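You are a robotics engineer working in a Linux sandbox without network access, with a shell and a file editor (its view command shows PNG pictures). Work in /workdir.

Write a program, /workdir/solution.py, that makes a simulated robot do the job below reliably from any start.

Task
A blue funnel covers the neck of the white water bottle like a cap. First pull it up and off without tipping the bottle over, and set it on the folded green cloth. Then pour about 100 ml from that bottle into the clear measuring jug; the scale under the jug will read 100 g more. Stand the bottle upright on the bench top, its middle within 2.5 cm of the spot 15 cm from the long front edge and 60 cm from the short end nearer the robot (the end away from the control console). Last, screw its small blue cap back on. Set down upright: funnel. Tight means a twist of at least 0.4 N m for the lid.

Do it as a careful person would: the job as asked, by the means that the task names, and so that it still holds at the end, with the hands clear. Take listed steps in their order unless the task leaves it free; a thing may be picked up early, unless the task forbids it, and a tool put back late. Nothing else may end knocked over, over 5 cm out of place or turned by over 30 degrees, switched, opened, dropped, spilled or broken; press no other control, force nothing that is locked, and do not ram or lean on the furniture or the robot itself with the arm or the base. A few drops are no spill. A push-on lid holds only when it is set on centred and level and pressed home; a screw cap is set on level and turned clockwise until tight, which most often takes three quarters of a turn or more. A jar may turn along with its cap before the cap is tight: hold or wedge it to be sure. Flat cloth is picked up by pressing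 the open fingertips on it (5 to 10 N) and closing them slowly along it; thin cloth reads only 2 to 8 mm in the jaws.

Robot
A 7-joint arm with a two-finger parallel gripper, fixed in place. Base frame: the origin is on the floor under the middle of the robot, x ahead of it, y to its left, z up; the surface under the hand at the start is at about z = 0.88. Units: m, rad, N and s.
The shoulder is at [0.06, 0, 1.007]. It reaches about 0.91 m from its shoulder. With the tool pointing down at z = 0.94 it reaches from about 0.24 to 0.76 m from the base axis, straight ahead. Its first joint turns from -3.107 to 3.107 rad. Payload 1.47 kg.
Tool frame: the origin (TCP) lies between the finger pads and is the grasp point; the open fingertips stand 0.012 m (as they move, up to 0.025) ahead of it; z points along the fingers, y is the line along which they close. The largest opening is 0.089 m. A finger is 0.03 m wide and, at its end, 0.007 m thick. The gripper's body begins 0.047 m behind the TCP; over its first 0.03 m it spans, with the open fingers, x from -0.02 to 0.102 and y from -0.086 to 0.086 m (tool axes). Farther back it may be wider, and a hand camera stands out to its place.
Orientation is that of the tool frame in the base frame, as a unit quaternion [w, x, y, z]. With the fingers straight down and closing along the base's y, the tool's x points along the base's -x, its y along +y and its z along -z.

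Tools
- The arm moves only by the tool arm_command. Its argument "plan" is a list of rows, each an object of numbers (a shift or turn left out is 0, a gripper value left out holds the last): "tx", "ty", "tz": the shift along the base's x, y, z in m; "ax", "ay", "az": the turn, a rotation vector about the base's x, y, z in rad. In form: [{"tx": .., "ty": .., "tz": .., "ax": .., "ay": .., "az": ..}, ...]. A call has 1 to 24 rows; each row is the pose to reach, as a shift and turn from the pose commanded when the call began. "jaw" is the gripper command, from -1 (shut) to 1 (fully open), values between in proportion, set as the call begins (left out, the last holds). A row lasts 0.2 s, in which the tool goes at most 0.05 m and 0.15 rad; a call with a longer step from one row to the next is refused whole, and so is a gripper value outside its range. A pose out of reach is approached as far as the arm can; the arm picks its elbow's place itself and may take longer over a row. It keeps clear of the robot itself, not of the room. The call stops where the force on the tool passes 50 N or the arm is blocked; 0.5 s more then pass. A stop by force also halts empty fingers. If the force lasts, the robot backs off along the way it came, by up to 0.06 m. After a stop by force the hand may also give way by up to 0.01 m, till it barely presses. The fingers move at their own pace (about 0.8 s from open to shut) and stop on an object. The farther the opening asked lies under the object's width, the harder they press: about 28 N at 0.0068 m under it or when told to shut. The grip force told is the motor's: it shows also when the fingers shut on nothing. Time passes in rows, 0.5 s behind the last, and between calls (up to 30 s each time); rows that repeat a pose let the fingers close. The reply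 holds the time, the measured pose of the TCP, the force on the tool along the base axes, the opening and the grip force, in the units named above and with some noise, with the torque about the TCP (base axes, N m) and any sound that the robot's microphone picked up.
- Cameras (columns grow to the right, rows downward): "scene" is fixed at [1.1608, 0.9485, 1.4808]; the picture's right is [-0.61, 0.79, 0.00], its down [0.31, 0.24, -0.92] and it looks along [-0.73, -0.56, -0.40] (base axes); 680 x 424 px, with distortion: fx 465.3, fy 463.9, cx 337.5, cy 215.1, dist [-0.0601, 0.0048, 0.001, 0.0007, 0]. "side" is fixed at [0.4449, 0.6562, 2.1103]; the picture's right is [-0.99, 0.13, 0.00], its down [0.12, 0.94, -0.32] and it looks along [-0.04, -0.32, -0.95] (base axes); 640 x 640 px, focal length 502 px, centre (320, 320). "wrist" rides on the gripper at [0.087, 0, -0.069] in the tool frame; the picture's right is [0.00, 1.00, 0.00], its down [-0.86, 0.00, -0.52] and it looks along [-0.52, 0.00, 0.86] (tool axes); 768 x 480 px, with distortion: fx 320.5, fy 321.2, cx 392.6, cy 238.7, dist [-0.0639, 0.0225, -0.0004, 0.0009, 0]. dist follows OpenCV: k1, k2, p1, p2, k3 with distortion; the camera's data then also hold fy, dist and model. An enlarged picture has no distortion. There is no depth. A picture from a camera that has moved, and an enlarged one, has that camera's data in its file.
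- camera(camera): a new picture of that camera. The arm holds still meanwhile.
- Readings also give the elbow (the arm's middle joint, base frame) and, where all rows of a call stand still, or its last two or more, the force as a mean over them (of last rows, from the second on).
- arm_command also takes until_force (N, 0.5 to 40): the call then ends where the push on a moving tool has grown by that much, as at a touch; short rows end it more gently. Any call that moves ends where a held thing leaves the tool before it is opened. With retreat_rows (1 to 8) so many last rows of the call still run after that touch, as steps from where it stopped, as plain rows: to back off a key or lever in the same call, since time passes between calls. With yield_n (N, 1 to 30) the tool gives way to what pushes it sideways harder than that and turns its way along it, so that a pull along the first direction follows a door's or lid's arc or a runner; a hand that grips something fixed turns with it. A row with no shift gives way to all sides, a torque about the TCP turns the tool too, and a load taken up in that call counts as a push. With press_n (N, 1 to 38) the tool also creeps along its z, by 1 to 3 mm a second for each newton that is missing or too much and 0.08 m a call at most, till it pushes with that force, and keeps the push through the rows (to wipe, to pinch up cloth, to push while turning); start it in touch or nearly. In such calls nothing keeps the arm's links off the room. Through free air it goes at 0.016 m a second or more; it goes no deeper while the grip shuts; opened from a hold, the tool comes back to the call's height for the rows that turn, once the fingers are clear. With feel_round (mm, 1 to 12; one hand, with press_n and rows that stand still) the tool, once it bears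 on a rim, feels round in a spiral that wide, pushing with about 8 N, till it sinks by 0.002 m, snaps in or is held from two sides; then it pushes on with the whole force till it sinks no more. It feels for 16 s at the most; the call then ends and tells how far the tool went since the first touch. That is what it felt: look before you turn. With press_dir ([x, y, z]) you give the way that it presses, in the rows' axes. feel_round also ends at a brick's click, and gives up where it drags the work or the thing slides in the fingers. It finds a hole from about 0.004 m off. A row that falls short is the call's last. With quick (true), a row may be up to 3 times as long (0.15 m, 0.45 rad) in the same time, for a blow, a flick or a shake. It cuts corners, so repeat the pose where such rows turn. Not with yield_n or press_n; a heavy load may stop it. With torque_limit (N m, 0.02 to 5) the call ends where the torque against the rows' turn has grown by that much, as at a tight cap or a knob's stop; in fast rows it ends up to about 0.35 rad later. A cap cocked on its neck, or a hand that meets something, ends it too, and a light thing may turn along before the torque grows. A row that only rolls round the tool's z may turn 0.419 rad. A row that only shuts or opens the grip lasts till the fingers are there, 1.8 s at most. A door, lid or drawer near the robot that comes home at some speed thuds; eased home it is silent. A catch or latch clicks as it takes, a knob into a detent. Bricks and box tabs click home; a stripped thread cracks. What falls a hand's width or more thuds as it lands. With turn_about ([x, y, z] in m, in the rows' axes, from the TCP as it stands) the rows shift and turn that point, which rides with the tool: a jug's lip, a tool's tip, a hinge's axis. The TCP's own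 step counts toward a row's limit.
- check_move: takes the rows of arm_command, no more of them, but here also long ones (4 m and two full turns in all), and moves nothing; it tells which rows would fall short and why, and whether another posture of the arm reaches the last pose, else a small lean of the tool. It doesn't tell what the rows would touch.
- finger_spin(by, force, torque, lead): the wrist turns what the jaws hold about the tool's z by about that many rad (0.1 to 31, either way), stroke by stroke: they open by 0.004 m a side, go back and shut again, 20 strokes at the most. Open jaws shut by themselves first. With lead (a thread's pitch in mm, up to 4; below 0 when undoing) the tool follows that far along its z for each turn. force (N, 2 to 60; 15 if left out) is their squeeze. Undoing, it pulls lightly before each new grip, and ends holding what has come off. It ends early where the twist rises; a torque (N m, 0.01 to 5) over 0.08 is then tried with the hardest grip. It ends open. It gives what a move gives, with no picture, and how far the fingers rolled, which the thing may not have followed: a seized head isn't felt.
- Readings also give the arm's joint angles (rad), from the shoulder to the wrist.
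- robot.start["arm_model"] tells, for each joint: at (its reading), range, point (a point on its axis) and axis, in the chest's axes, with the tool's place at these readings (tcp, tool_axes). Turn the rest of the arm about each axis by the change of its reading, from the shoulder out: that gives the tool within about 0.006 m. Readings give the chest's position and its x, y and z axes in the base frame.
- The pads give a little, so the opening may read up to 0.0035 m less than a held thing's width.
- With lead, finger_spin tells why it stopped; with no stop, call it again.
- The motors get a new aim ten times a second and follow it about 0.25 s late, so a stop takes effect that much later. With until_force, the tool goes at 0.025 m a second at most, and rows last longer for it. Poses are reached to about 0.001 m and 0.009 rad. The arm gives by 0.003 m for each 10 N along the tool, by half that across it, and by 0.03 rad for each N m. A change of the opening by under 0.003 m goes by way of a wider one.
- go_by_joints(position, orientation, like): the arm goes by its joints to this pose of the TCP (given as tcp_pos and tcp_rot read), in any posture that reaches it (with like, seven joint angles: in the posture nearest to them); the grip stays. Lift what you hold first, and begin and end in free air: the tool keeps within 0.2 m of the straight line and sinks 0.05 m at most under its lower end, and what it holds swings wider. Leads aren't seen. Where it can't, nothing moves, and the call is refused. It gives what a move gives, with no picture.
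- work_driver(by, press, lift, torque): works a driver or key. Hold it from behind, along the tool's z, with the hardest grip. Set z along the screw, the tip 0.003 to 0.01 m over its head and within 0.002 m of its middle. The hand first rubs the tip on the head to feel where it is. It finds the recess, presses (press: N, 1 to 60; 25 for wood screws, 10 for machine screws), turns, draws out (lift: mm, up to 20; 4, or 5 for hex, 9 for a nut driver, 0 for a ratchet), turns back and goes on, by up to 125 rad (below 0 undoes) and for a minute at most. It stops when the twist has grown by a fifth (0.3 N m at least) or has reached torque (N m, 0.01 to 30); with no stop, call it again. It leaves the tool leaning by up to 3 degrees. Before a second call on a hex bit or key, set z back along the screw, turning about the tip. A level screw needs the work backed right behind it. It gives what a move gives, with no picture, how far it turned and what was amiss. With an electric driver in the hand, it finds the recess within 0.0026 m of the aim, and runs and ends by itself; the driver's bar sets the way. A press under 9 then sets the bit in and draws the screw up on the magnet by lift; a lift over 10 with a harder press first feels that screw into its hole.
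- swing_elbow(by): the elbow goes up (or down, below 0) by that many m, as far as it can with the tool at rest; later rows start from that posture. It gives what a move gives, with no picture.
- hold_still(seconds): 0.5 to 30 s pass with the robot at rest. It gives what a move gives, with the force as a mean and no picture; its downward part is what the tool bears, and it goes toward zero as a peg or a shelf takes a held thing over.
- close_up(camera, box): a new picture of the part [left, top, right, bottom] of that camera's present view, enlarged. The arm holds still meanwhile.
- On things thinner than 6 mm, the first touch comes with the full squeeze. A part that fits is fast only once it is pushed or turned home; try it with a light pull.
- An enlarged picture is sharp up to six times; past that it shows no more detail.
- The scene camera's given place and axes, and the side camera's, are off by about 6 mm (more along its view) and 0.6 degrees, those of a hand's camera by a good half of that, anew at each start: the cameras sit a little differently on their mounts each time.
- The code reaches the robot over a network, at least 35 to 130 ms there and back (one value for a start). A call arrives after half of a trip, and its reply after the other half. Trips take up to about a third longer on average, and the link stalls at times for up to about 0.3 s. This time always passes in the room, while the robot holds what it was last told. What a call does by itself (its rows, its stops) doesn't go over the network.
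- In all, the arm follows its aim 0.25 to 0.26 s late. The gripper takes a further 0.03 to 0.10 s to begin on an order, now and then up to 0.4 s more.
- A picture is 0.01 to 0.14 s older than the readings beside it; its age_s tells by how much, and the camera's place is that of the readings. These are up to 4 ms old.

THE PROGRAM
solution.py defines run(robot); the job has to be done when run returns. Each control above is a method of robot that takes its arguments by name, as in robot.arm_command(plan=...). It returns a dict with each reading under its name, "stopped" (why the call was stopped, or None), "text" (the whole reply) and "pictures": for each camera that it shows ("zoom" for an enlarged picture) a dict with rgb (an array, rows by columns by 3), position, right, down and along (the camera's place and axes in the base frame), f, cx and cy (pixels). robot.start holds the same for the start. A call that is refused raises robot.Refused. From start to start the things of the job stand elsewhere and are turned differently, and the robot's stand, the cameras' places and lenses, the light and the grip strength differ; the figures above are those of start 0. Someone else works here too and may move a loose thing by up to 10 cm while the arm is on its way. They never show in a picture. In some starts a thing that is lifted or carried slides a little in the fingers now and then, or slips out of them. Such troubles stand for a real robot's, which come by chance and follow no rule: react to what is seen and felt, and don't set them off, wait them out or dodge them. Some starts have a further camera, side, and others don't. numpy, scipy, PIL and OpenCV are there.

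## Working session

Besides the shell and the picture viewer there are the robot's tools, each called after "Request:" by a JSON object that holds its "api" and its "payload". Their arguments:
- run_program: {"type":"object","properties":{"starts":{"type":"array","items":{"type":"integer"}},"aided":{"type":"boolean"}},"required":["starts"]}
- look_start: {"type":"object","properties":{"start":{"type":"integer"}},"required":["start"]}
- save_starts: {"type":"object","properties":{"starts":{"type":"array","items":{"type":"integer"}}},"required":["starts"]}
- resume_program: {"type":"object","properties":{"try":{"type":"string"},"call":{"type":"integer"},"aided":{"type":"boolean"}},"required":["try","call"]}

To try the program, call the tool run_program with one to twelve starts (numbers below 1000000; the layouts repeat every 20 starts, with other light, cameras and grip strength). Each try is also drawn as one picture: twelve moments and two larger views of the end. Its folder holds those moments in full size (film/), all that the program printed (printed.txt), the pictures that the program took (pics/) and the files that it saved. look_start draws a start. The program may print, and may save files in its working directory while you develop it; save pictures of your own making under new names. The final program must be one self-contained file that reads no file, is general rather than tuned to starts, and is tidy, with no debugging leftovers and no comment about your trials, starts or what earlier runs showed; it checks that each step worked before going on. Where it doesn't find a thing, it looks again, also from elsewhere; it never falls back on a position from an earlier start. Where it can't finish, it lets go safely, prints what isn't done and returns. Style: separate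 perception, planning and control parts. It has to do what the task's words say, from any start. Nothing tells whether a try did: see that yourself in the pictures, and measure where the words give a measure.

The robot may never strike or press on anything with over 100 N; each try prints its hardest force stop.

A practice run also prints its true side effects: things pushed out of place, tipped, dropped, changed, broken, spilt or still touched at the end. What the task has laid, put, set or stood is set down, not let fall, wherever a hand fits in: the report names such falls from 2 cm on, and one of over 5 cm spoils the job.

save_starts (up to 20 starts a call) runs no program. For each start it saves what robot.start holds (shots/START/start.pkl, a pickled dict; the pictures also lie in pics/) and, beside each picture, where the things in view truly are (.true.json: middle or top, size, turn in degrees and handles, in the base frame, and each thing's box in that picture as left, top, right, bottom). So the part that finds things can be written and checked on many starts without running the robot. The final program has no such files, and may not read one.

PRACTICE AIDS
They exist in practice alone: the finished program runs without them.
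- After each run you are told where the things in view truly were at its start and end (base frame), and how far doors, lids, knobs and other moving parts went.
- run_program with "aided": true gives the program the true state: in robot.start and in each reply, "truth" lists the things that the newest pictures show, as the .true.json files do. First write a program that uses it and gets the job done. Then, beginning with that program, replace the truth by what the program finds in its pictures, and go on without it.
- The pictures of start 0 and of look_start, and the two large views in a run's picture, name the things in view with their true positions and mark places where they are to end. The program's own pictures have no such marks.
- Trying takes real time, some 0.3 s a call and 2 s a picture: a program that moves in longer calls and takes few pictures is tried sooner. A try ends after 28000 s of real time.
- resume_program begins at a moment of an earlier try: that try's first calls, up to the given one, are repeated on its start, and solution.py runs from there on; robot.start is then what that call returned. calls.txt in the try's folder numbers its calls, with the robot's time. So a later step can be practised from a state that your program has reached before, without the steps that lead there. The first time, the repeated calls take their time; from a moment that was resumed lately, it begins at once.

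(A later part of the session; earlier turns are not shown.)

```bash
cd /workdir; sed -n 1,620p solution.py
```

```text
"""Uncap a bottle (funnel to the cloth), pour 100 g into the jug, stand the bottle on its spot, screw the cap on.

Parts: known sizes, geometry, perception (wrist camera only), planning, control, and the job's steps.
Units are m, rad, N and s in the base frame; masses are in g.
"""
import copy
from dataclasses import dataclass
from functools import cached_property
from itertools import islice, product

import cv2
import numpy as np
from scipy.optimize import least_squares
from scipy.spatial.transform import Rotation

# ======================================================================================
# Known sizes
# ======================================================================================

BENCH_Z = 0.88
SPOT_FROM_END, SPOT_FROM_FRONT = 0.60, 0.15
POUR_GRAMS = 100.0
TIGHT_TORQUE = 0.4

BOTTLE_RADIUS, BOTTLE_HEIGHT, NECK_RADIUS = 0.036, 0.188, 0.0138
RING_RADIUS, RING_TUBE, RING_HEIGHT = 0.0170, 0.0016, 0.171
FUNNEL_RADIUS, FUNNEL_HEIGHT, FUNNEL_SEAT = 0.0575, 0.125, 0.127
CAP_RADIUS, CAP_HEIGHT, CAPPED_HEIGHT = 0.017, 0.016, 0.192
CLOTH_SIDE, CLOTH_HEIGHT = 0.165, 0.02
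SCALE_HEIGHT, DISPLAY_SIZE, DISPLAY_TO_PLATE = 0.018, (0.062, 0.026), 0.086
JUG_RADIUS, JUG_FOOT_RADIUS, JUG_HEIGHT = 0.059, 0.051, 0.145

# Round things as (height over their foot, radius).
FUNNEL_PROFILE = [(0.003, FUNNEL_RADIUS), (0.005, FUNNEL_RADIUS), (0.072, 0.008), (FUNNEL_HEIGHT, 0.005)]
CAP_PROFILE = [(0.0, CAP_RADIUS), (CAP_HEIGHT, CAP_RADIUS)]
CAPPED_PROFILE = [(0.0, CAP_RADIUS), (CAPPED_HEIGHT - RING_HEIGHT, CAP_RADIUS)]
JUG_PROFILE = [(0.0, JUG_FOOT_RADIUS), (JUG_HEIGHT, JUG_RADIUS)]
BOTTLE_PROFILE = [(0.0, BOTTLE_RADIUS), (0.125, BOTTLE_RADIUS), (0.168, RING_RADIUS), (BOTTLE_HEIGHT, RING_RADIUS)]

# The display's digits 0 to 9: 13 rows of 9 shades of ink each, DIGIT_PITCH apart.
DIGIT_PITCH, DIGIT_ADVANCE = 0.00125, 0.011
DIGIT_PATTERNS = """
111222101118cdc81017dc9bd701cd404db13dd202cd34ec101cd45ec101cd55ec212ce44ed212dd32de514ec118fd9de8012aefe910111343100
111221100114aca10028cddb1003c87db1002416db1001116eb1001116eb1001116eb1001116eb1001116eb100288bfd8733eeeeedd4132222221
11122100013bded8202cfcbde915ed316ec2133115ed111112cfa01013bfc20014cfc30004dea20002cf9100006eebaaaa27deeeeed3122222220
101121000129ccb8202becacda14cc314dc3122113dc211146bd81111aee92111146aeb2122112ce66dc212ce63dfc9bed315ceeec51111343211
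11100111011005bb601102bdd701118dbd70115d89e7012cc29e7119e519e715ea219e81afdccdeda8bbbbdeda11111ae81111119e71111112221
1121111101adcccca11cea988711de4000002de4342002efdeec603eeb8bed3133102ce7111001be84ba213de63dfb8cfd205ceeec40001343100
111121000116cdc92016ddacd912cd6138614dc2121005ec8cca306eec9bdb26ed313dd45ed211ce53ee413de419fc8bfc2129eeec41111343110
0111111104bbbbbba43aaaaabc4011115ca111112bc4011118d9101113dd3111119ea111112de5110115fd2110118fc1100119ea1000112220000
000121000028bbb8301ac969ca13cc313bb33cd413cc317db7ac7114bdddb413ce636dc36ec212be76fd212ce74ef959ed315ceeed61112343211
000111000028bbb7101adb8bc704dc414cb25ec212bc45ed313cd63cea6add615deebcd6113443ce4279315ed22cfc9df8114cffe921112443111
"""


class Trouble(Exception):
    """A step cannot be finished."""


# ======================================================================================
# Geometry
# ======================================================================================

UP = np.array([0.0, 0.0, 1.0])
rad = np.radians
norm = np.linalg.norm


def unit(vectors):
    return vectors / (norm(vectors, axis=-1, keepdims=True) + 1e-12)


def heading(angle):
    return np.array([np.cos(angle), np.sin(angle), 0.0])


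def bearing(vector):
    return float(np.arctan2(vector[1], vector[0]))


def around(angle, *degrees):
    return [angle + rad(offset) for offset in degrees]


def at_height(point, z):
    return np.array([point[0], point[1], z])


def apart(a, b):
    """Distance between two points as seen from above."""
    return float(np.hypot(a[0] - b[0], a[1] - b[1]))


def turn(vector):
    """Rotation matrix of a rotation vector."""
    return cv2.Rodrigues(np.asarray(vector, float))[0]


def turn_vector(matrix):
    return Rotation.from_matrix(matrix).as_rotvec()


def tool_axes(azimuth, pitch):
    """The tool pointing along an azimuth and pitched below the level, with its camera on top."""
    z = heading(azimuth) * np.cos(pitch) - UP * np.sin(pitch)
    x = heading(azimuth) * np.sin(pitch) + UP * np.cos(pitch)
    return np.column_stack([x, np.cross(z, x), z])


def shifted(pose, by):
    return pose[0] + by, pose[1]


def backed(pose, distance):
    """The pose drawn back along the fingers."""
    return shifted(pose, -distance * pose[1][:, 2])


def rolled(pose, angle):
    return pose[0], pose[1] @ turn(UP * angle)


def steps_between(start, end, step, angle):
    """Poses on the straight way to end, at most step and angle apart."""
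    shift, rotation = end[0] - start[0], turn_vector(end[1] @ start[1].T)
    count = int(max(1, np.ceil(norm(shift) / step), np.ceil(norm(rotation) / angle)))
    return [(start[0] + shift * i / count, turn(rotation * i / count) @ start[1]) for i in range(1, count + 1)]


def pose_of(reply):
    w, x, y, z = reply["tcp_rot"]
    return np.array(reply["tcp_pos"], float), Rotation.from_quat([x, y, z, w]).as_matrix()


# ======================================================================================
# Perception: pictures and the camera's mount
# ======================================================================================

class Picture:
    """A picture of the wrist camera with its geometry.

    mount is the shared correction of the camera's given place: a shift and a turn in the tool's axes, and a shift in
    the base's. balance is the colour balance, which an enlarged picture takes over from a whole one.
    """

    def __init__(self, data, readings, mount, balance=None):
        self.tcp, self.tool = pose_of(readings)
        self.opening = readings["gripper_width"]
        self.mount = mount
        self.given_place = np.array(data["position"], float)
        u, _, v = np.linalg.svd(np.array([data["right"], data["down"], data["along"]], float))
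        self.given_axes = (u @ v).T
        self.focal = np.array([data["f"], data.get("fy", data["f"])], float)
        self.middle = np.array([data["cx"], data["cy"]], float)
        self.distortion = np.array(data.get("dist", np.zeros(5)), float)
        self.size = np.array(data["rgb"].shape[1::-1])
        self.free = self._beside_hand()
        rgb = data["rgb"].astype(np.float32)
        self.balance = self._grey_balance(rgb) if balance is None else balance
        self.rgb = rgb * self.balance
        self.grey = self.rgb.mean(2)

    @property
    def place(self):
        return self.given_place + self.tool @ self.mount[:3] + self.mount[6:]

    @property
    def axes(self):
        return turn(self.tool @ self.mount[3:6]) @ self.given_axes

    def project(self, points):
        """Pixels of points; far outside the picture for those that are not in front of the lens."""
        local = (np.asarray(points, float) - self.place) @ self.axes
        depth = np.maximum(local[..., 2], 1e-6)
        x, y = np.clip(local[..., 0] / depth, -3, 3), np.clip(local[..., 1] / depth, -3, 3)
        k1, k2, p1, p2, k3 = self.distortion
        r2 = x * x + y * y
        radial = 1 + r2 * (k1 + r2 * (k2 + r2 * k3))
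        bent = np.stack([x * radial + 2 * p1 * x * y + p2 * (r2 + 2 * x * x),
                         y * radial + 2 * p2 * x * y + p1 * (r2 + 2 * y * y)], -1)
        return bent * self.focal + self.middle

    def rays(self, pixels):
        matrix = np.array([[self.focal[0], 0, self.middle[0]], [0, self.focal[1], self.middle[1]], [0, 0, 1]])
        flat = cv2.undistortPoints(np.array(pixels, float).reshape(-1, 1, 2), matrix, self.distortion)[:, 0]
        rays = np.c_[flat, np.ones(len(flat))] @ self.axes.T
        return rays / norm(rays, axis=1)[:, None]

    def on_level(self, pixels, z):
        rays = self.rays(pixels)
        return self.place + rays * ((z - self.place[2]) / np.minimum(rays[:, 2], -1e-3))[:, None]

    def sample(self, image, points):
        """The values of an image of this picture at a grid of points (rows by columns by 3)."""
        pixels = self.project(points).astype(np.float32)
        return cv2.remap(image.astype(np.float32), pixels[..., 0], pixels[..., 1], cv2.INTER_LINEAR)

    def sees(self, points):
        return self.sample(self.free, points) > 0.99

    @cached_property
    def blueness(self):
        r, g, b = cv2.split(cv2.GaussianBlur(self.rgb, (0, 0), 0.7))
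        return np.minimum(b - r, (b - g) / 0.6) / (b + 25)

    @cached_property
    def blue(self):
        return (self.blueness > 0.2).astype(np.uint8)

    @cached_property
    def green(self):
        r, g, b = cv2.split(cv2.GaussianBlur(self.rgb, (0, 0), 0.7))
        return (g - np.maximum(r, b) > 0.15 * (g + 25)).astype(np.uint8)

    def hiding(self, profile, foot, up):
        """This picture with a round thing, such as a held one, masked out."""
        across = np.cross(up, self.tool[:, 1])
        circle = np.array([np.cos(a) * across + np.sin(a) * self.tool[:, 1] for a in rad(np.arange(0, 360, 15))])
        heights, radii = np.array(profile).T
        levels = np.union1d(heights, np.linspace(heights[0], heights[-1], 12))
        rims = [self.project(foot + h * up + (np.interp(h, heights, radii) + 0.002) * circle) for h in levels]
        other = copy.copy(self)
        other.free = self.free.copy()
        for lower, upper in zip(rims, rims[1:]):
            cv2.fillConvexPoly(other.free, cv2.convexHull(np.round(np.vstack([lower, upper])).astype(np.int32)), 0)
        return other

    def as_from(self, pose):
        """This picture's geometry with the tool at another pose."""
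        other = copy.copy(self)
        other.tcp, other.tool = pose
        other.given_place = other.tcp + other.tool @ self.tool.T @ (self.given_place - self.tcp)
        other.given_axes = other.tool @ self.tool.T @ self.given_axes
        return other

    def _beside_hand(self):
        """Mask of the pixels that the gripper does not cover."""
        half = self.opening / 2
        tip = 0.027 - 0.28 * half
        boxes = [((-0.03, 0.034), (-0.06, 0.06), (-0.056, -0.047))]
        for side in (-1, 1):
            for out, front, back in ((0.009, 0.0, 0.025), (0.014, 0.02, 0.07), (0.024, 0.058, 0.075)):
                boxes.append(((-0.017, 0.017), (side * (half - 0.002), side * (half + out)), (tip - back, tip - front)))
        free = np.ones(self.size[::-1], np.uint8)
        for box in boxes:
            corners = np.stack(np.meshgrid(*box), -1).reshape(-1, 3)
            pixels = self.project(self.tcp + corners @ self.tool.T)
            cv2.fillConvexPoly(free, cv2.convexHull(np.round(pixels).astype(np.int32)), 0)
        return cv2.erode(free, np.ones((9, 9), np.uint8), borderValue=0)

    def _grey_balance(self, rgb):
        """Gains that make the pale, colourless surfaces come out at the same neutral grey in any light."""
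        pixels = rgb[self.free > 0][::7]
        brightness = pixels.mean(1)
        pale = (np.ptp(pixels, axis=1) < 0.25 * brightness) & (brightness >= np.median(brightness))
        return (190 / np.median(pixels[pale] if pale.sum() > 50 else pixels, axis=0)).astype(np.float32)


def matched_features(pictures):
    """Pairs of pictures with the pixels at which both show the same points."""
    sift = cv2.SIFT_create(1500, contrastThreshold=0.02)
    found = [sift.detectAndCompute(np.clip(p.grey, 0, 255).astype(np.uint8), p.free) for p in pictures]
    pairs = []
    for i, (keys_a, marks_a) in enumerate(found):
        for j, (keys_b, marks_b) in enumerate(found[:i]):
            if min(len(keys_a), len(keys_b)) < 10 or norm(pictures[i].place - pictures[j].place) < 0.05:
                continue
            matches = [m for m, n in cv2.BFMatcher().knnMatch(marks_a, marks_b, k=2) if m.distance < 0.75 * n.distance]
            if matches:
                pairs.append((pictures[i], np.array([keys_a[m.queryIdx].pt for m in matches]) - 0.25,
                              pictures[j], np.array([keys_b[m.trainIdx].pt for m in matches]) - 0.25))
    return pairs


def ray_misses(a, pixels_a, b, pixels_b):
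    """By how many pixels the rays of matched points pass each other."""
    rays_a, rays_b, base = a.rays(pixels_a), b.rays(pixels_b), b.place - a.place
    spread = np.hypot(norm(np.cross(base, rays_a), axis=1), norm(np.cross(base, rays_b), axis=1))
    return np.cross(rays_a, rays_b) @ base / spread * a.focal[0]


def calibrate_mount(pictures):
    """Corrects the shared mount so that the camera rides rigidly on the tool, and rays to the same points meet."""
    mount, base_shift = np.split(pictures[0].mount, [6])
    base_shift[:] = np.linalg.lstsq(np.vstack([np.hstack([p.tool, np.eye(3)]) for p in pictures]),
                                    np.concatenate([p.tcp - p.given_place for p in pictures]), rcond=0.02)[0][3:]
    usual_error = np.repeat([0.003, 0.005], 3)
    pairs = matched_features(pictures)

    def misses(guess):
        mount[:] = guess * usual_error
        return np.concatenate([ray_misses(*pair) / 0.3 for pair in pairs] + [guess])

    for gate in (6.0, 1.5):
        keep = [np.abs(ray_misses(*pair)) < gate for pair in pairs]
        pairs = [(a, pa[k], b, pb[k]) for (a, pa, b, pb), k in zip(pairs, keep) if k.sum() >= 5]
        if pairs:
            misses(least_squares(misses, mount / usual_error, loss="soft_l1", diff_step=1e-3).x)


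# ======================================================================================
# Perception: the things
# ======================================================================================

WORK_AREA = (np.array([0.3, 0.0, 0.0]), 0.95)


def level_grid(centre, z, xs, ys, angle=0.0):
    """Points on a level: xs along the angle by column, ys to its left by row."""
    return at_height(centre, z) + xs[None, :, None] * heading(angle) + ys[:, None, None] * heading(angle + np.pi / 2)


def square_grid(area, z, step):
    centre, half = area
    steps = np.arange(-half, half, step)
    return level_grid(centre, z, steps, steps)


def annulus(inner, outer):
    size = int(np.ceil(outer))
    distance = np.hypot(*np.mgrid[-size:size + 1, -size:size + 1])
    kernel = ((distance >= inner) & (distance <= outer)).astype(np.float32)
    return kernel / kernel.sum()


def peaks(score, least, spacing, count):
    """Rows and columns of the highest local maxima."""
    score = score.astype(np.float32)
    top = (score >= cv2.dilate(score, np.ones((spacing, spacing), np.uint8))) & (score > least)
    found = []
    for cell in sorted(zip(*np.nonzero(top)), key=lambda cell: -score[cell]):
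        if len(found) < count and all(apart(cell, other) > spacing / 2 for other in found):
            found.append(cell)
    return found


def outline_gaps(place, rays, foot, profile):
    """By how much rays pass outside the outline of an upright round thing."""
    heights, radii = np.array(profile).T
< truncated lines 340-343 >
... np.interp(levels, heights, radii)).min(1)


def blue_outline(picture):
    """Pixels on the border of the blue patches, leaving out where the hand cuts them."""
    border = picture.blue - cv2.erode(picture.blue, cv2.getStructuringElement(cv2.MORPH_CROSS, (3, 3)))
    return np.argwhere(border * picture.free > 0)[:, ::-1].astype(float)


def fit_round(picture, foot, profile, blurred=True):
    """Fits a round blue thing to the outline near foot; gives its foot and the share of outline points that agree.

    A blurred outline may lie a little outside or inside the true one.
    """
    radius = max(r for _, r in profile)
    rays, guess = picture.rays(blue_outline(picture)), np.array([foot[0], foot[1], 0.0])

    def gaps(x):
        return np.r_[outline_gaps(picture.place, rays, at_height(x, foot[2]), profile) - blurred * x[2], 3 * x[2]]

    for gate in (0.45 * radius, 0.2 * radius):
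        rays = rays[np.abs(gaps(guess * [1, 1, 0])[:-1]) < gate]
        rays = rays[::1 + len(rays) // 300]
        if len(rays) < 20:
            return foot, 0.0
        guess = least_squares(gaps, guess, loss="cauchy", f_scale=0.001, x_scale=0.001).x
    return at_height(guess, foot[2]), float(np.mean(np.abs(gaps(guess * [1, 1, 0])) < 0.002))


def round_candidates(picture, profile, foot_z):
    """Feet of patches that are blue about as far as this profile reaches, and no farther."""
    step = profile[0][1] / 5
    grid = square_grid(WORK_AREA, foot_z + (profile[0][0] + profile[1][0]) / 2, step)
    seen = picture.sees(grid).astype(np.float32)
    blue = picture.sample(picture.blue, grid) * seen
    clear = 5 + 0.008 / step
    inside, outside = [cv2.filter2D(blue, -1, kernel) / np.maximum(cv2.filter2D(seen, -1, kernel), 0.7)
                       for kernel in (annulus(0, 4.5), annulus(clear, clear + 2))]
    return [at_height(grid[cell], foot_z) for cell in peaks(inside - outside, 0.4, 9, 4)]


def round_likeness(picture, foot, profile):
    """The share of blue within the thing's outline less that just outside it; 0 if under half of it is in view."""
    radius = max(r for _, r in profile)
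    box = np.stack(np.meshgrid([-1.5 * radius, 1.5 * radius], [-1.5 * radius, 1.5 * radius], [0, profile[-1][0]]), -1)
    corners = np.clip(picture.project(foot + box.reshape(-1, 3)), -picture.size, 2 * picture.size)
    pixels = np.stack(np.meshgrid(*np.linspace(corners.min(0), corners.max(0), 70).T), -1).astype(np.float32)
    free, blue = [cv2.remap(mask, pixels, None, cv2.INTER_NEAREST).ravel() > 0 for mask in (picture.free, picture.blue)]
    gaps = outline_gaps(picture.place, picture.rays(pixels), foot, profile) / radius
    inside, outside = gaps < -0.05, (gaps > 0.1) & (gaps < 0.5)
    if (inside & free).sum() <= 0.5 * inside.sum() or not (outside & free).any():
        return 0.0
    return blue[inside & free].mean() - blue[outside & free].mean()


def find_round(pictures, profile, heights):
    """The foot of the upright round blue thing with this profile that stands at one of these heights; or None."""
    best, best_score = None, 0.0
    for picture, z in product(pictures, heights):
        for guess in round_candidates(picture, profile, z):
            foot, agreement = fit_round(picture, guess, profile)
            likeness = round_likeness(picture, foot, profile) if agreement > 0.6 else 0.0
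            if likeness > 0.88 and agreement * likeness > best_score:
                best, best_score = foot, agreement * likeness
    return best


def find_funnel(pictures):
    return find_round(pictures, FUNNEL_PROFILE, BENCH_Z + np.array([FUNNEL_SEAT, CLOTH_HEIGHT, 0.0]))


def find_cap(pictures):
    return find_round(pictures, CAP_PROFILE, [BENCH_Z])


def find_held_cap(picture, hang):
    """The foot of the cap that hangs this far under the downward tool; or None.

    Only deep blue counts, since the cap tints what lies close under it.
    """
    deep = copy.copy(picture)
    deep.blue = (picture.blueness > 0.63 * np.median(picture.blueness[picture.blue > 0])).astype(np.uint8)
    foot, agreement = fit_round(deep, picture.tcp - hang * UP, CAP_PROFILE, blurred=False)
    facing = np.array([[heading(angle) for angle in around(bearing(picture.place - foot), *range(-40, 41, 5))]])
    wall = picture.sample(deep.blue, foot + 0.003 * UP + CAP_RADIUS * facing)
    return foot if agreement > 0.6 and wall.mean() > 0.8 else None


def find_capped_bottle(pictures):
    """The foot of the standing bottle with its cap on; or None."""
    foot = find_round(pictures, CAPPED_PROFILE, [BENCH_Z + RING_HEIGHT])
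    return None if foot is None else at_height(foot, BENCH_Z)


def ring_gaps(place, rays, middle, up):
    """By how much rays pass outside the outline of the blue ring on the bottle's neck."""
    side = unit(np.cross(up, rays[0] + [0.1, 0.2, 0.3]))
    angles, radius = rad(np.arange(0, 360, 2))[:, None], RING_RADIUS - RING_TUBE
    circle = middle - place + radius * (np.cos(angles) * side + np.sin(angles) * np.cross(up, side))
    distance = np.sqrt(np.maximum((circle ** 2).sum(1) - (rays @ circle.T) ** 2, 1e-12)).min(1)
    slope = (rays @ up)[:, None]
    through = norm(rays * ((middle - place) @ up) - slope * (middle - place), axis=1) < radius * np.abs(slope[:, 0])
    return np.where(through, -distance, distance) - RING_TUBE


def likeliest_ring(picture, up, plausible):
    """The middle of the ring round up whose near half shows as a thin blue band, among plausible places; or None."""
    radius = RING_RADIUS - RING_TUBE
    depth = cv2.distanceTransform(picture.blue * picture.free, cv2.DIST_L2, 3)
    pixels = np.argwhere((depth > 0) & (depth + 1 > cv2.dilate(depth, np.ones((5, 5), np.uint8))))
    if len(pixels) == 0:
        return None
    distances = np.geomspace(0.04, 0.9, 100)
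    tube = np.outer(depth[tuple(pixels.T)], distances) / picture.focal[0]
    pixel, distance = np.nonzero((tube > 0.4 * RING_TUBE) & (tube < 2.2 * RING_TUBE))
    rays = picture.rays(pixels[:, ::-1])[pixel]
    away = unit(rays - np.outer(rays @ up, up))
    middles = picture.place + rays * distances[distance, None] + radius * away
    keep = np.nonzero(plausible(middles))[0]
    if len(keep) == 0:
        return None
    keep = keep[::1 + len(keep) // 30000]
    rays, away, middles = rays[keep, None], away[keep, None], middles[keep, None]
    angles = rad(np.linspace(-80, 80, 11))[:, None]
    outward = np.sin(angles) * np.cross(up, away) - np.cos(angles) * away
    band, aside = middles + radius * outward, 2 * RING_TUBE * unit(np.cross(rays, np.cross(up, outward)))
    ends = middles + (radius + 2 * RING_TUBE) * outward[:, [0, -1]]
    on, above, below, beyond = [picture.sample(picture.blue * picture.free, points).mean(1)
                                for points in (band, band + aside, band - aside, ends)]
    score = on - 0.6 * (above + below) - 0.15 * beyond
    return middles[score.argmax(), 0] if score.max() > 0.6 else None


def fit_ring(picture, ring_of, guess, steps):
    """Fits the unknowns, from which ring_of gives the ring's middle and axis, to the blue outline; or None."""
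    rays = picture.rays(blue_outline(picture))
    rays = rays[norm(np.cross(rays, ring_of(guess)[0] - picture.place), axis=1) < 1.5 * RING_RADIUS]
    rays, guess = rays[::1 + len(rays) // 500], np.array(guess, float)
    for gate in (1.0, 0.6, 0.5):
        near = rays[np.abs(ring_gaps(picture.place, rays, *ring_of(guess))) < gate * RING_TUBE]
        if len(near) < 15:
            return None
        guess += steps * least_squares(lambda x: ring_gaps(picture.place, near, *ring_of(guess + steps * x)),
                                       np.zeros(len(guess)), loss="cauchy", f_scale=0.0003).x
    return guess


def find_bottle(pictures):
    """The foot of the open bottle standing on the bench, found by its blue ring; or None.

    From above, the ring's known height tells how far it is; from the side, its width does.
    """
    z = BENCH_Z + RING_HEIGHT
    for picture in pictures:
        def at_ring_height(middles):
            return np.abs(middles[:, 2] - z) < 0.003 + 0.025 * norm(middles - picture.place, axis=1)

        middle = likeliest_ring(picture, UP, at_ring_height)
        if middle is None:
            continue
        guess = picture.on_level(picture.project(middle), z)[0, :2] if picture.place[2] - z > 0.08 else middle
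        fit = fit_ring(picture, lambda x: (np.r_[x, z][:3], UP), guess, 0.001)
        if fit is not None:
            return at_height(fit, BENCH_Z)
    return None


def find_held_ring(picture, pitch):
    """For a bottle in the hand: its ring in the tool frame and the tool's pitch that holds it upright; or None."""
    def ring_of(x):
        return picture.tcp + picture.tool @ x[:3], picture.tool @ tool_axes(0.0, x[3])[2]

    def in_hand(middles):
        return (np.abs((middles - picture.tcp) @ picture.tool - [0.07, 0, 0]) < [0.05, 0.008, 0.04]).all(1)

    for guess in around(pitch, 0, -7, 7, -14, 14):
        middle = likeliest_ring(picture, ring_of([0, 0, 0, guess])[1], in_hand)
        if middle is not None:
            unknowns = np.r_[(middle - picture.tcp) @ picture.tool, guess]
            fit = fit_ring(picture, ring_of, unknowns, np.array([0.001, 0.001, 0.001, 0.03]))
            return None if fit is None else (fit[:3], fit[3])
    return None


def find_cloth(pictures):
    """The middle of the top of the flat, square, evenly green patch, which may have a blue thing on it; or None."""
    step = 0.004
    grid = square_grid(WORK_AREA, BENCH_Z + 0.7 * CLOTH_HEIGHT, step)
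    seen = [picture.sees(grid) & (picture.sample(picture.blue, grid) < 0.5) for picture in pictures]
    green = sum(picture.sample(picture.green, grid) * mask for picture, mask in zip(pictures, seen))
    shade = sum(picture.sample(picture.rgb[..., 1], grid) * mask for picture, mask in zip(pictures, seen))
    seen = sum(seen)
    labels = cv2.connectedComponents((green > 0.5 * seen).astype(np.uint8))[1]
    best, least_misfit = None, 1.0
    for label in np.nonzero(np.bincount(labels.ravel())[1:] * step ** 2 > 0.3 * CLOTH_SIDE ** 2)[0] + 1:
        patch = (labels == label).astype(np.uint8)
        middle, sides, _ = cv2.minAreaRect(grid[patch > 0][:, :2].astype(np.float32))
        hull = cv2.fillConvexPoly(np.zeros_like(patch), cv2.convexHull(cv2.findNonZero(patch)), 1)
        covered = (patch | hull * (seen == 0)).sum() * step ** 2 / np.prod(sides)
        core = cv2.erode(patch, np.ones((3, 3), np.uint8)) > 0
        low, high = np.percentile(shade[core] / seen[core], [8, 92])
        misfit = max(np.abs(np.array(sides) - CLOTH_SIDE).max() / 0.025, (1 - covered) / 0.2, (1 - low / high) / 0.4)
        if misfit < least_misfit:
            best, least_misfit = at_height(middle, BENCH_Z + CLOTH_HEIGHT), misfit
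    return best


def find_jug(pictures, near):
    """The middle of the rim of the jug that stands near a place, found from the circles of rim and foot; or None."""
    step, plate_z = 0.002, BENCH_Z + SCALE_HEIGHT
    total, visible = 0.0, 0.0
    for z, radius in ((plate_z + JUG_HEIGHT, JUG_RADIUS - 0.001), (plate_z + 0.003, JUG_FOOT_RADIUS - 0.001)):
        grid = square_grid((near, 0.12 + JUG_RADIUS), z, step)
        ring = annulus(radius / step - 1.2, radius / step + 1.2)
        rows, columns = np.indices(ring.shape) - len(ring) // 2
        facing = np.exp(2j * np.arctan2(rows, columns)) * ring
        for picture in pictures:
            gy, gx = np.gradient(cv2.GaussianBlur(picture.sample(picture.grey, grid), (0, 0), 0.7))
            seen = cv2.erode(picture.sees(grid).astype(np.float32), np.ones((5, 5), np.uint8))
            edge = (gx + 1j * gy) ** 2 / (gx ** 2 + gy ** 2 + 4) * seen
            total = total + cv2.filter2D(edge.real, -1, facing.real) + cv2.filter2D(edge.imag, -1, facing.imag)
            visible = visible + cv2.filter2D(seen, -1, ring)
    score = total / np.maximum(visible, 1.0)
    cell = np.unravel_index(score.argmax(), score.shape)
    return at_height(grid[cell], plate_z + JUG_HEIGHT) if score[cell] > 0.5 else None


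def find_display(pictures):
    """The middle of the scale's display, a pale green oblong on dark ground, and its way of reading; or None."""
    z = BENCH_Z + SCALE_HEIGHT
    best, least_misfit = None, 1.0
    for picture in pictures:
        r, g, b = cv2.split(cv2.GaussianBlur(picture.rgb, (0, 0), 0.7))
        reach = int(0.04 * picture.focal[0] / max(picture.place[2] - z, 0.1)) // 2 * 2 + 1
        brightest = cv2.dilate(cv2.blur(g, (3, 3)), np.ones((reach // 2, reach // 2), np.uint8))
        ground = cv2.morphologyEx(g, cv2.MORPH_OPEN, np.ones((reach, reach), np.uint8))
        lit = (g > (brightest + ground) / 2) & (g > 1.15 * ground) & (picture.free > 0)
        for contour in cv2.findContours(lit.astype(np.uint8), cv2.RETR_LIST, cv2.CHAIN_APPROX_NONE)[0]:
            if len(contour) < 40:
                continue
            hull = cv2.convexHull(contour)
            outline = picture.on_level(hull, z)[:, :2].astype(np.float32)
            middle, sides, angle = cv2.minAreaRect(outline)
            misfit = max(np.abs(np.sort(sides)[::-1] - DISPLAY_SIZE).max() / 0.007,
                         (1 - cv2.contourArea(outline) / (np.prod(sides) + 1e-9)) / 0.2)
            if misfit < least_misfit:
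                inside = (cv2.fillConvexPoly(np.zeros(g.shape, np.uint8), hull, 1) > 0) & lit
                if 0.015 < np.median(((g - np.maximum(r, b)) / (g + 1))[inside]) < 0.2:
                    along = rad(angle if sides[0] > sides[1] else angle + 90)
                    along += np.pi * (heading(along + np.pi / 2)[:2] @ middle < 0)
                    best, least_misfit = (at_height(middle, z), along), misfit
    return best


def read_scale(picture, display):
    """The grams that an enlarged picture of the display shows, or None."""
    middle, along = display
    fine = DIGIT_PITCH / 4
    grid = level_grid(middle, middle[2], np.arange(-106, 70) * fine, -np.arange(-46, 32) * fine, along)
    ink = -cv2.GaussianBlur(picture.sample(picture.grey, grid), (0, 0), 1.5)
    windows = np.lib.stride_tricks.sliding_window_view(ink, (49, 33))[..., ::4, ::4]
    patterns = np.array([[int(shade, 16) for shade in line] for line in DIGIT_PATTERNS.split()], float)
    match = standardised(windows.reshape(*windows.shape[:2], -1)) @ standardised(patterns).T
    likeness = match.max(2)
    line = np.unravel_index(likeness.argmax(), likeness.shape)[0]
    cells = [cell for cell in peaks(likeness, 0.87, 49, 4) if abs(cell[0] - line) <= 3]
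    cells.sort(key=lambda cell: cell[1])
    if len(cells) < 3 or np.abs(np.diff([column for _, column in cells]) - DIGIT_ADVANCE / fine).max() > 4:
        return None
    return int("".join(str(match[cell].argmax()) for cell in cells))


def standardised(rows):
    rows = rows - rows.mean(-1, keepdims=True)
    return rows / (norm(rows, axis=-1, keepdims=True) + 1e-6)


def edge_evidence(pictures, centre, angle, along, across):
```

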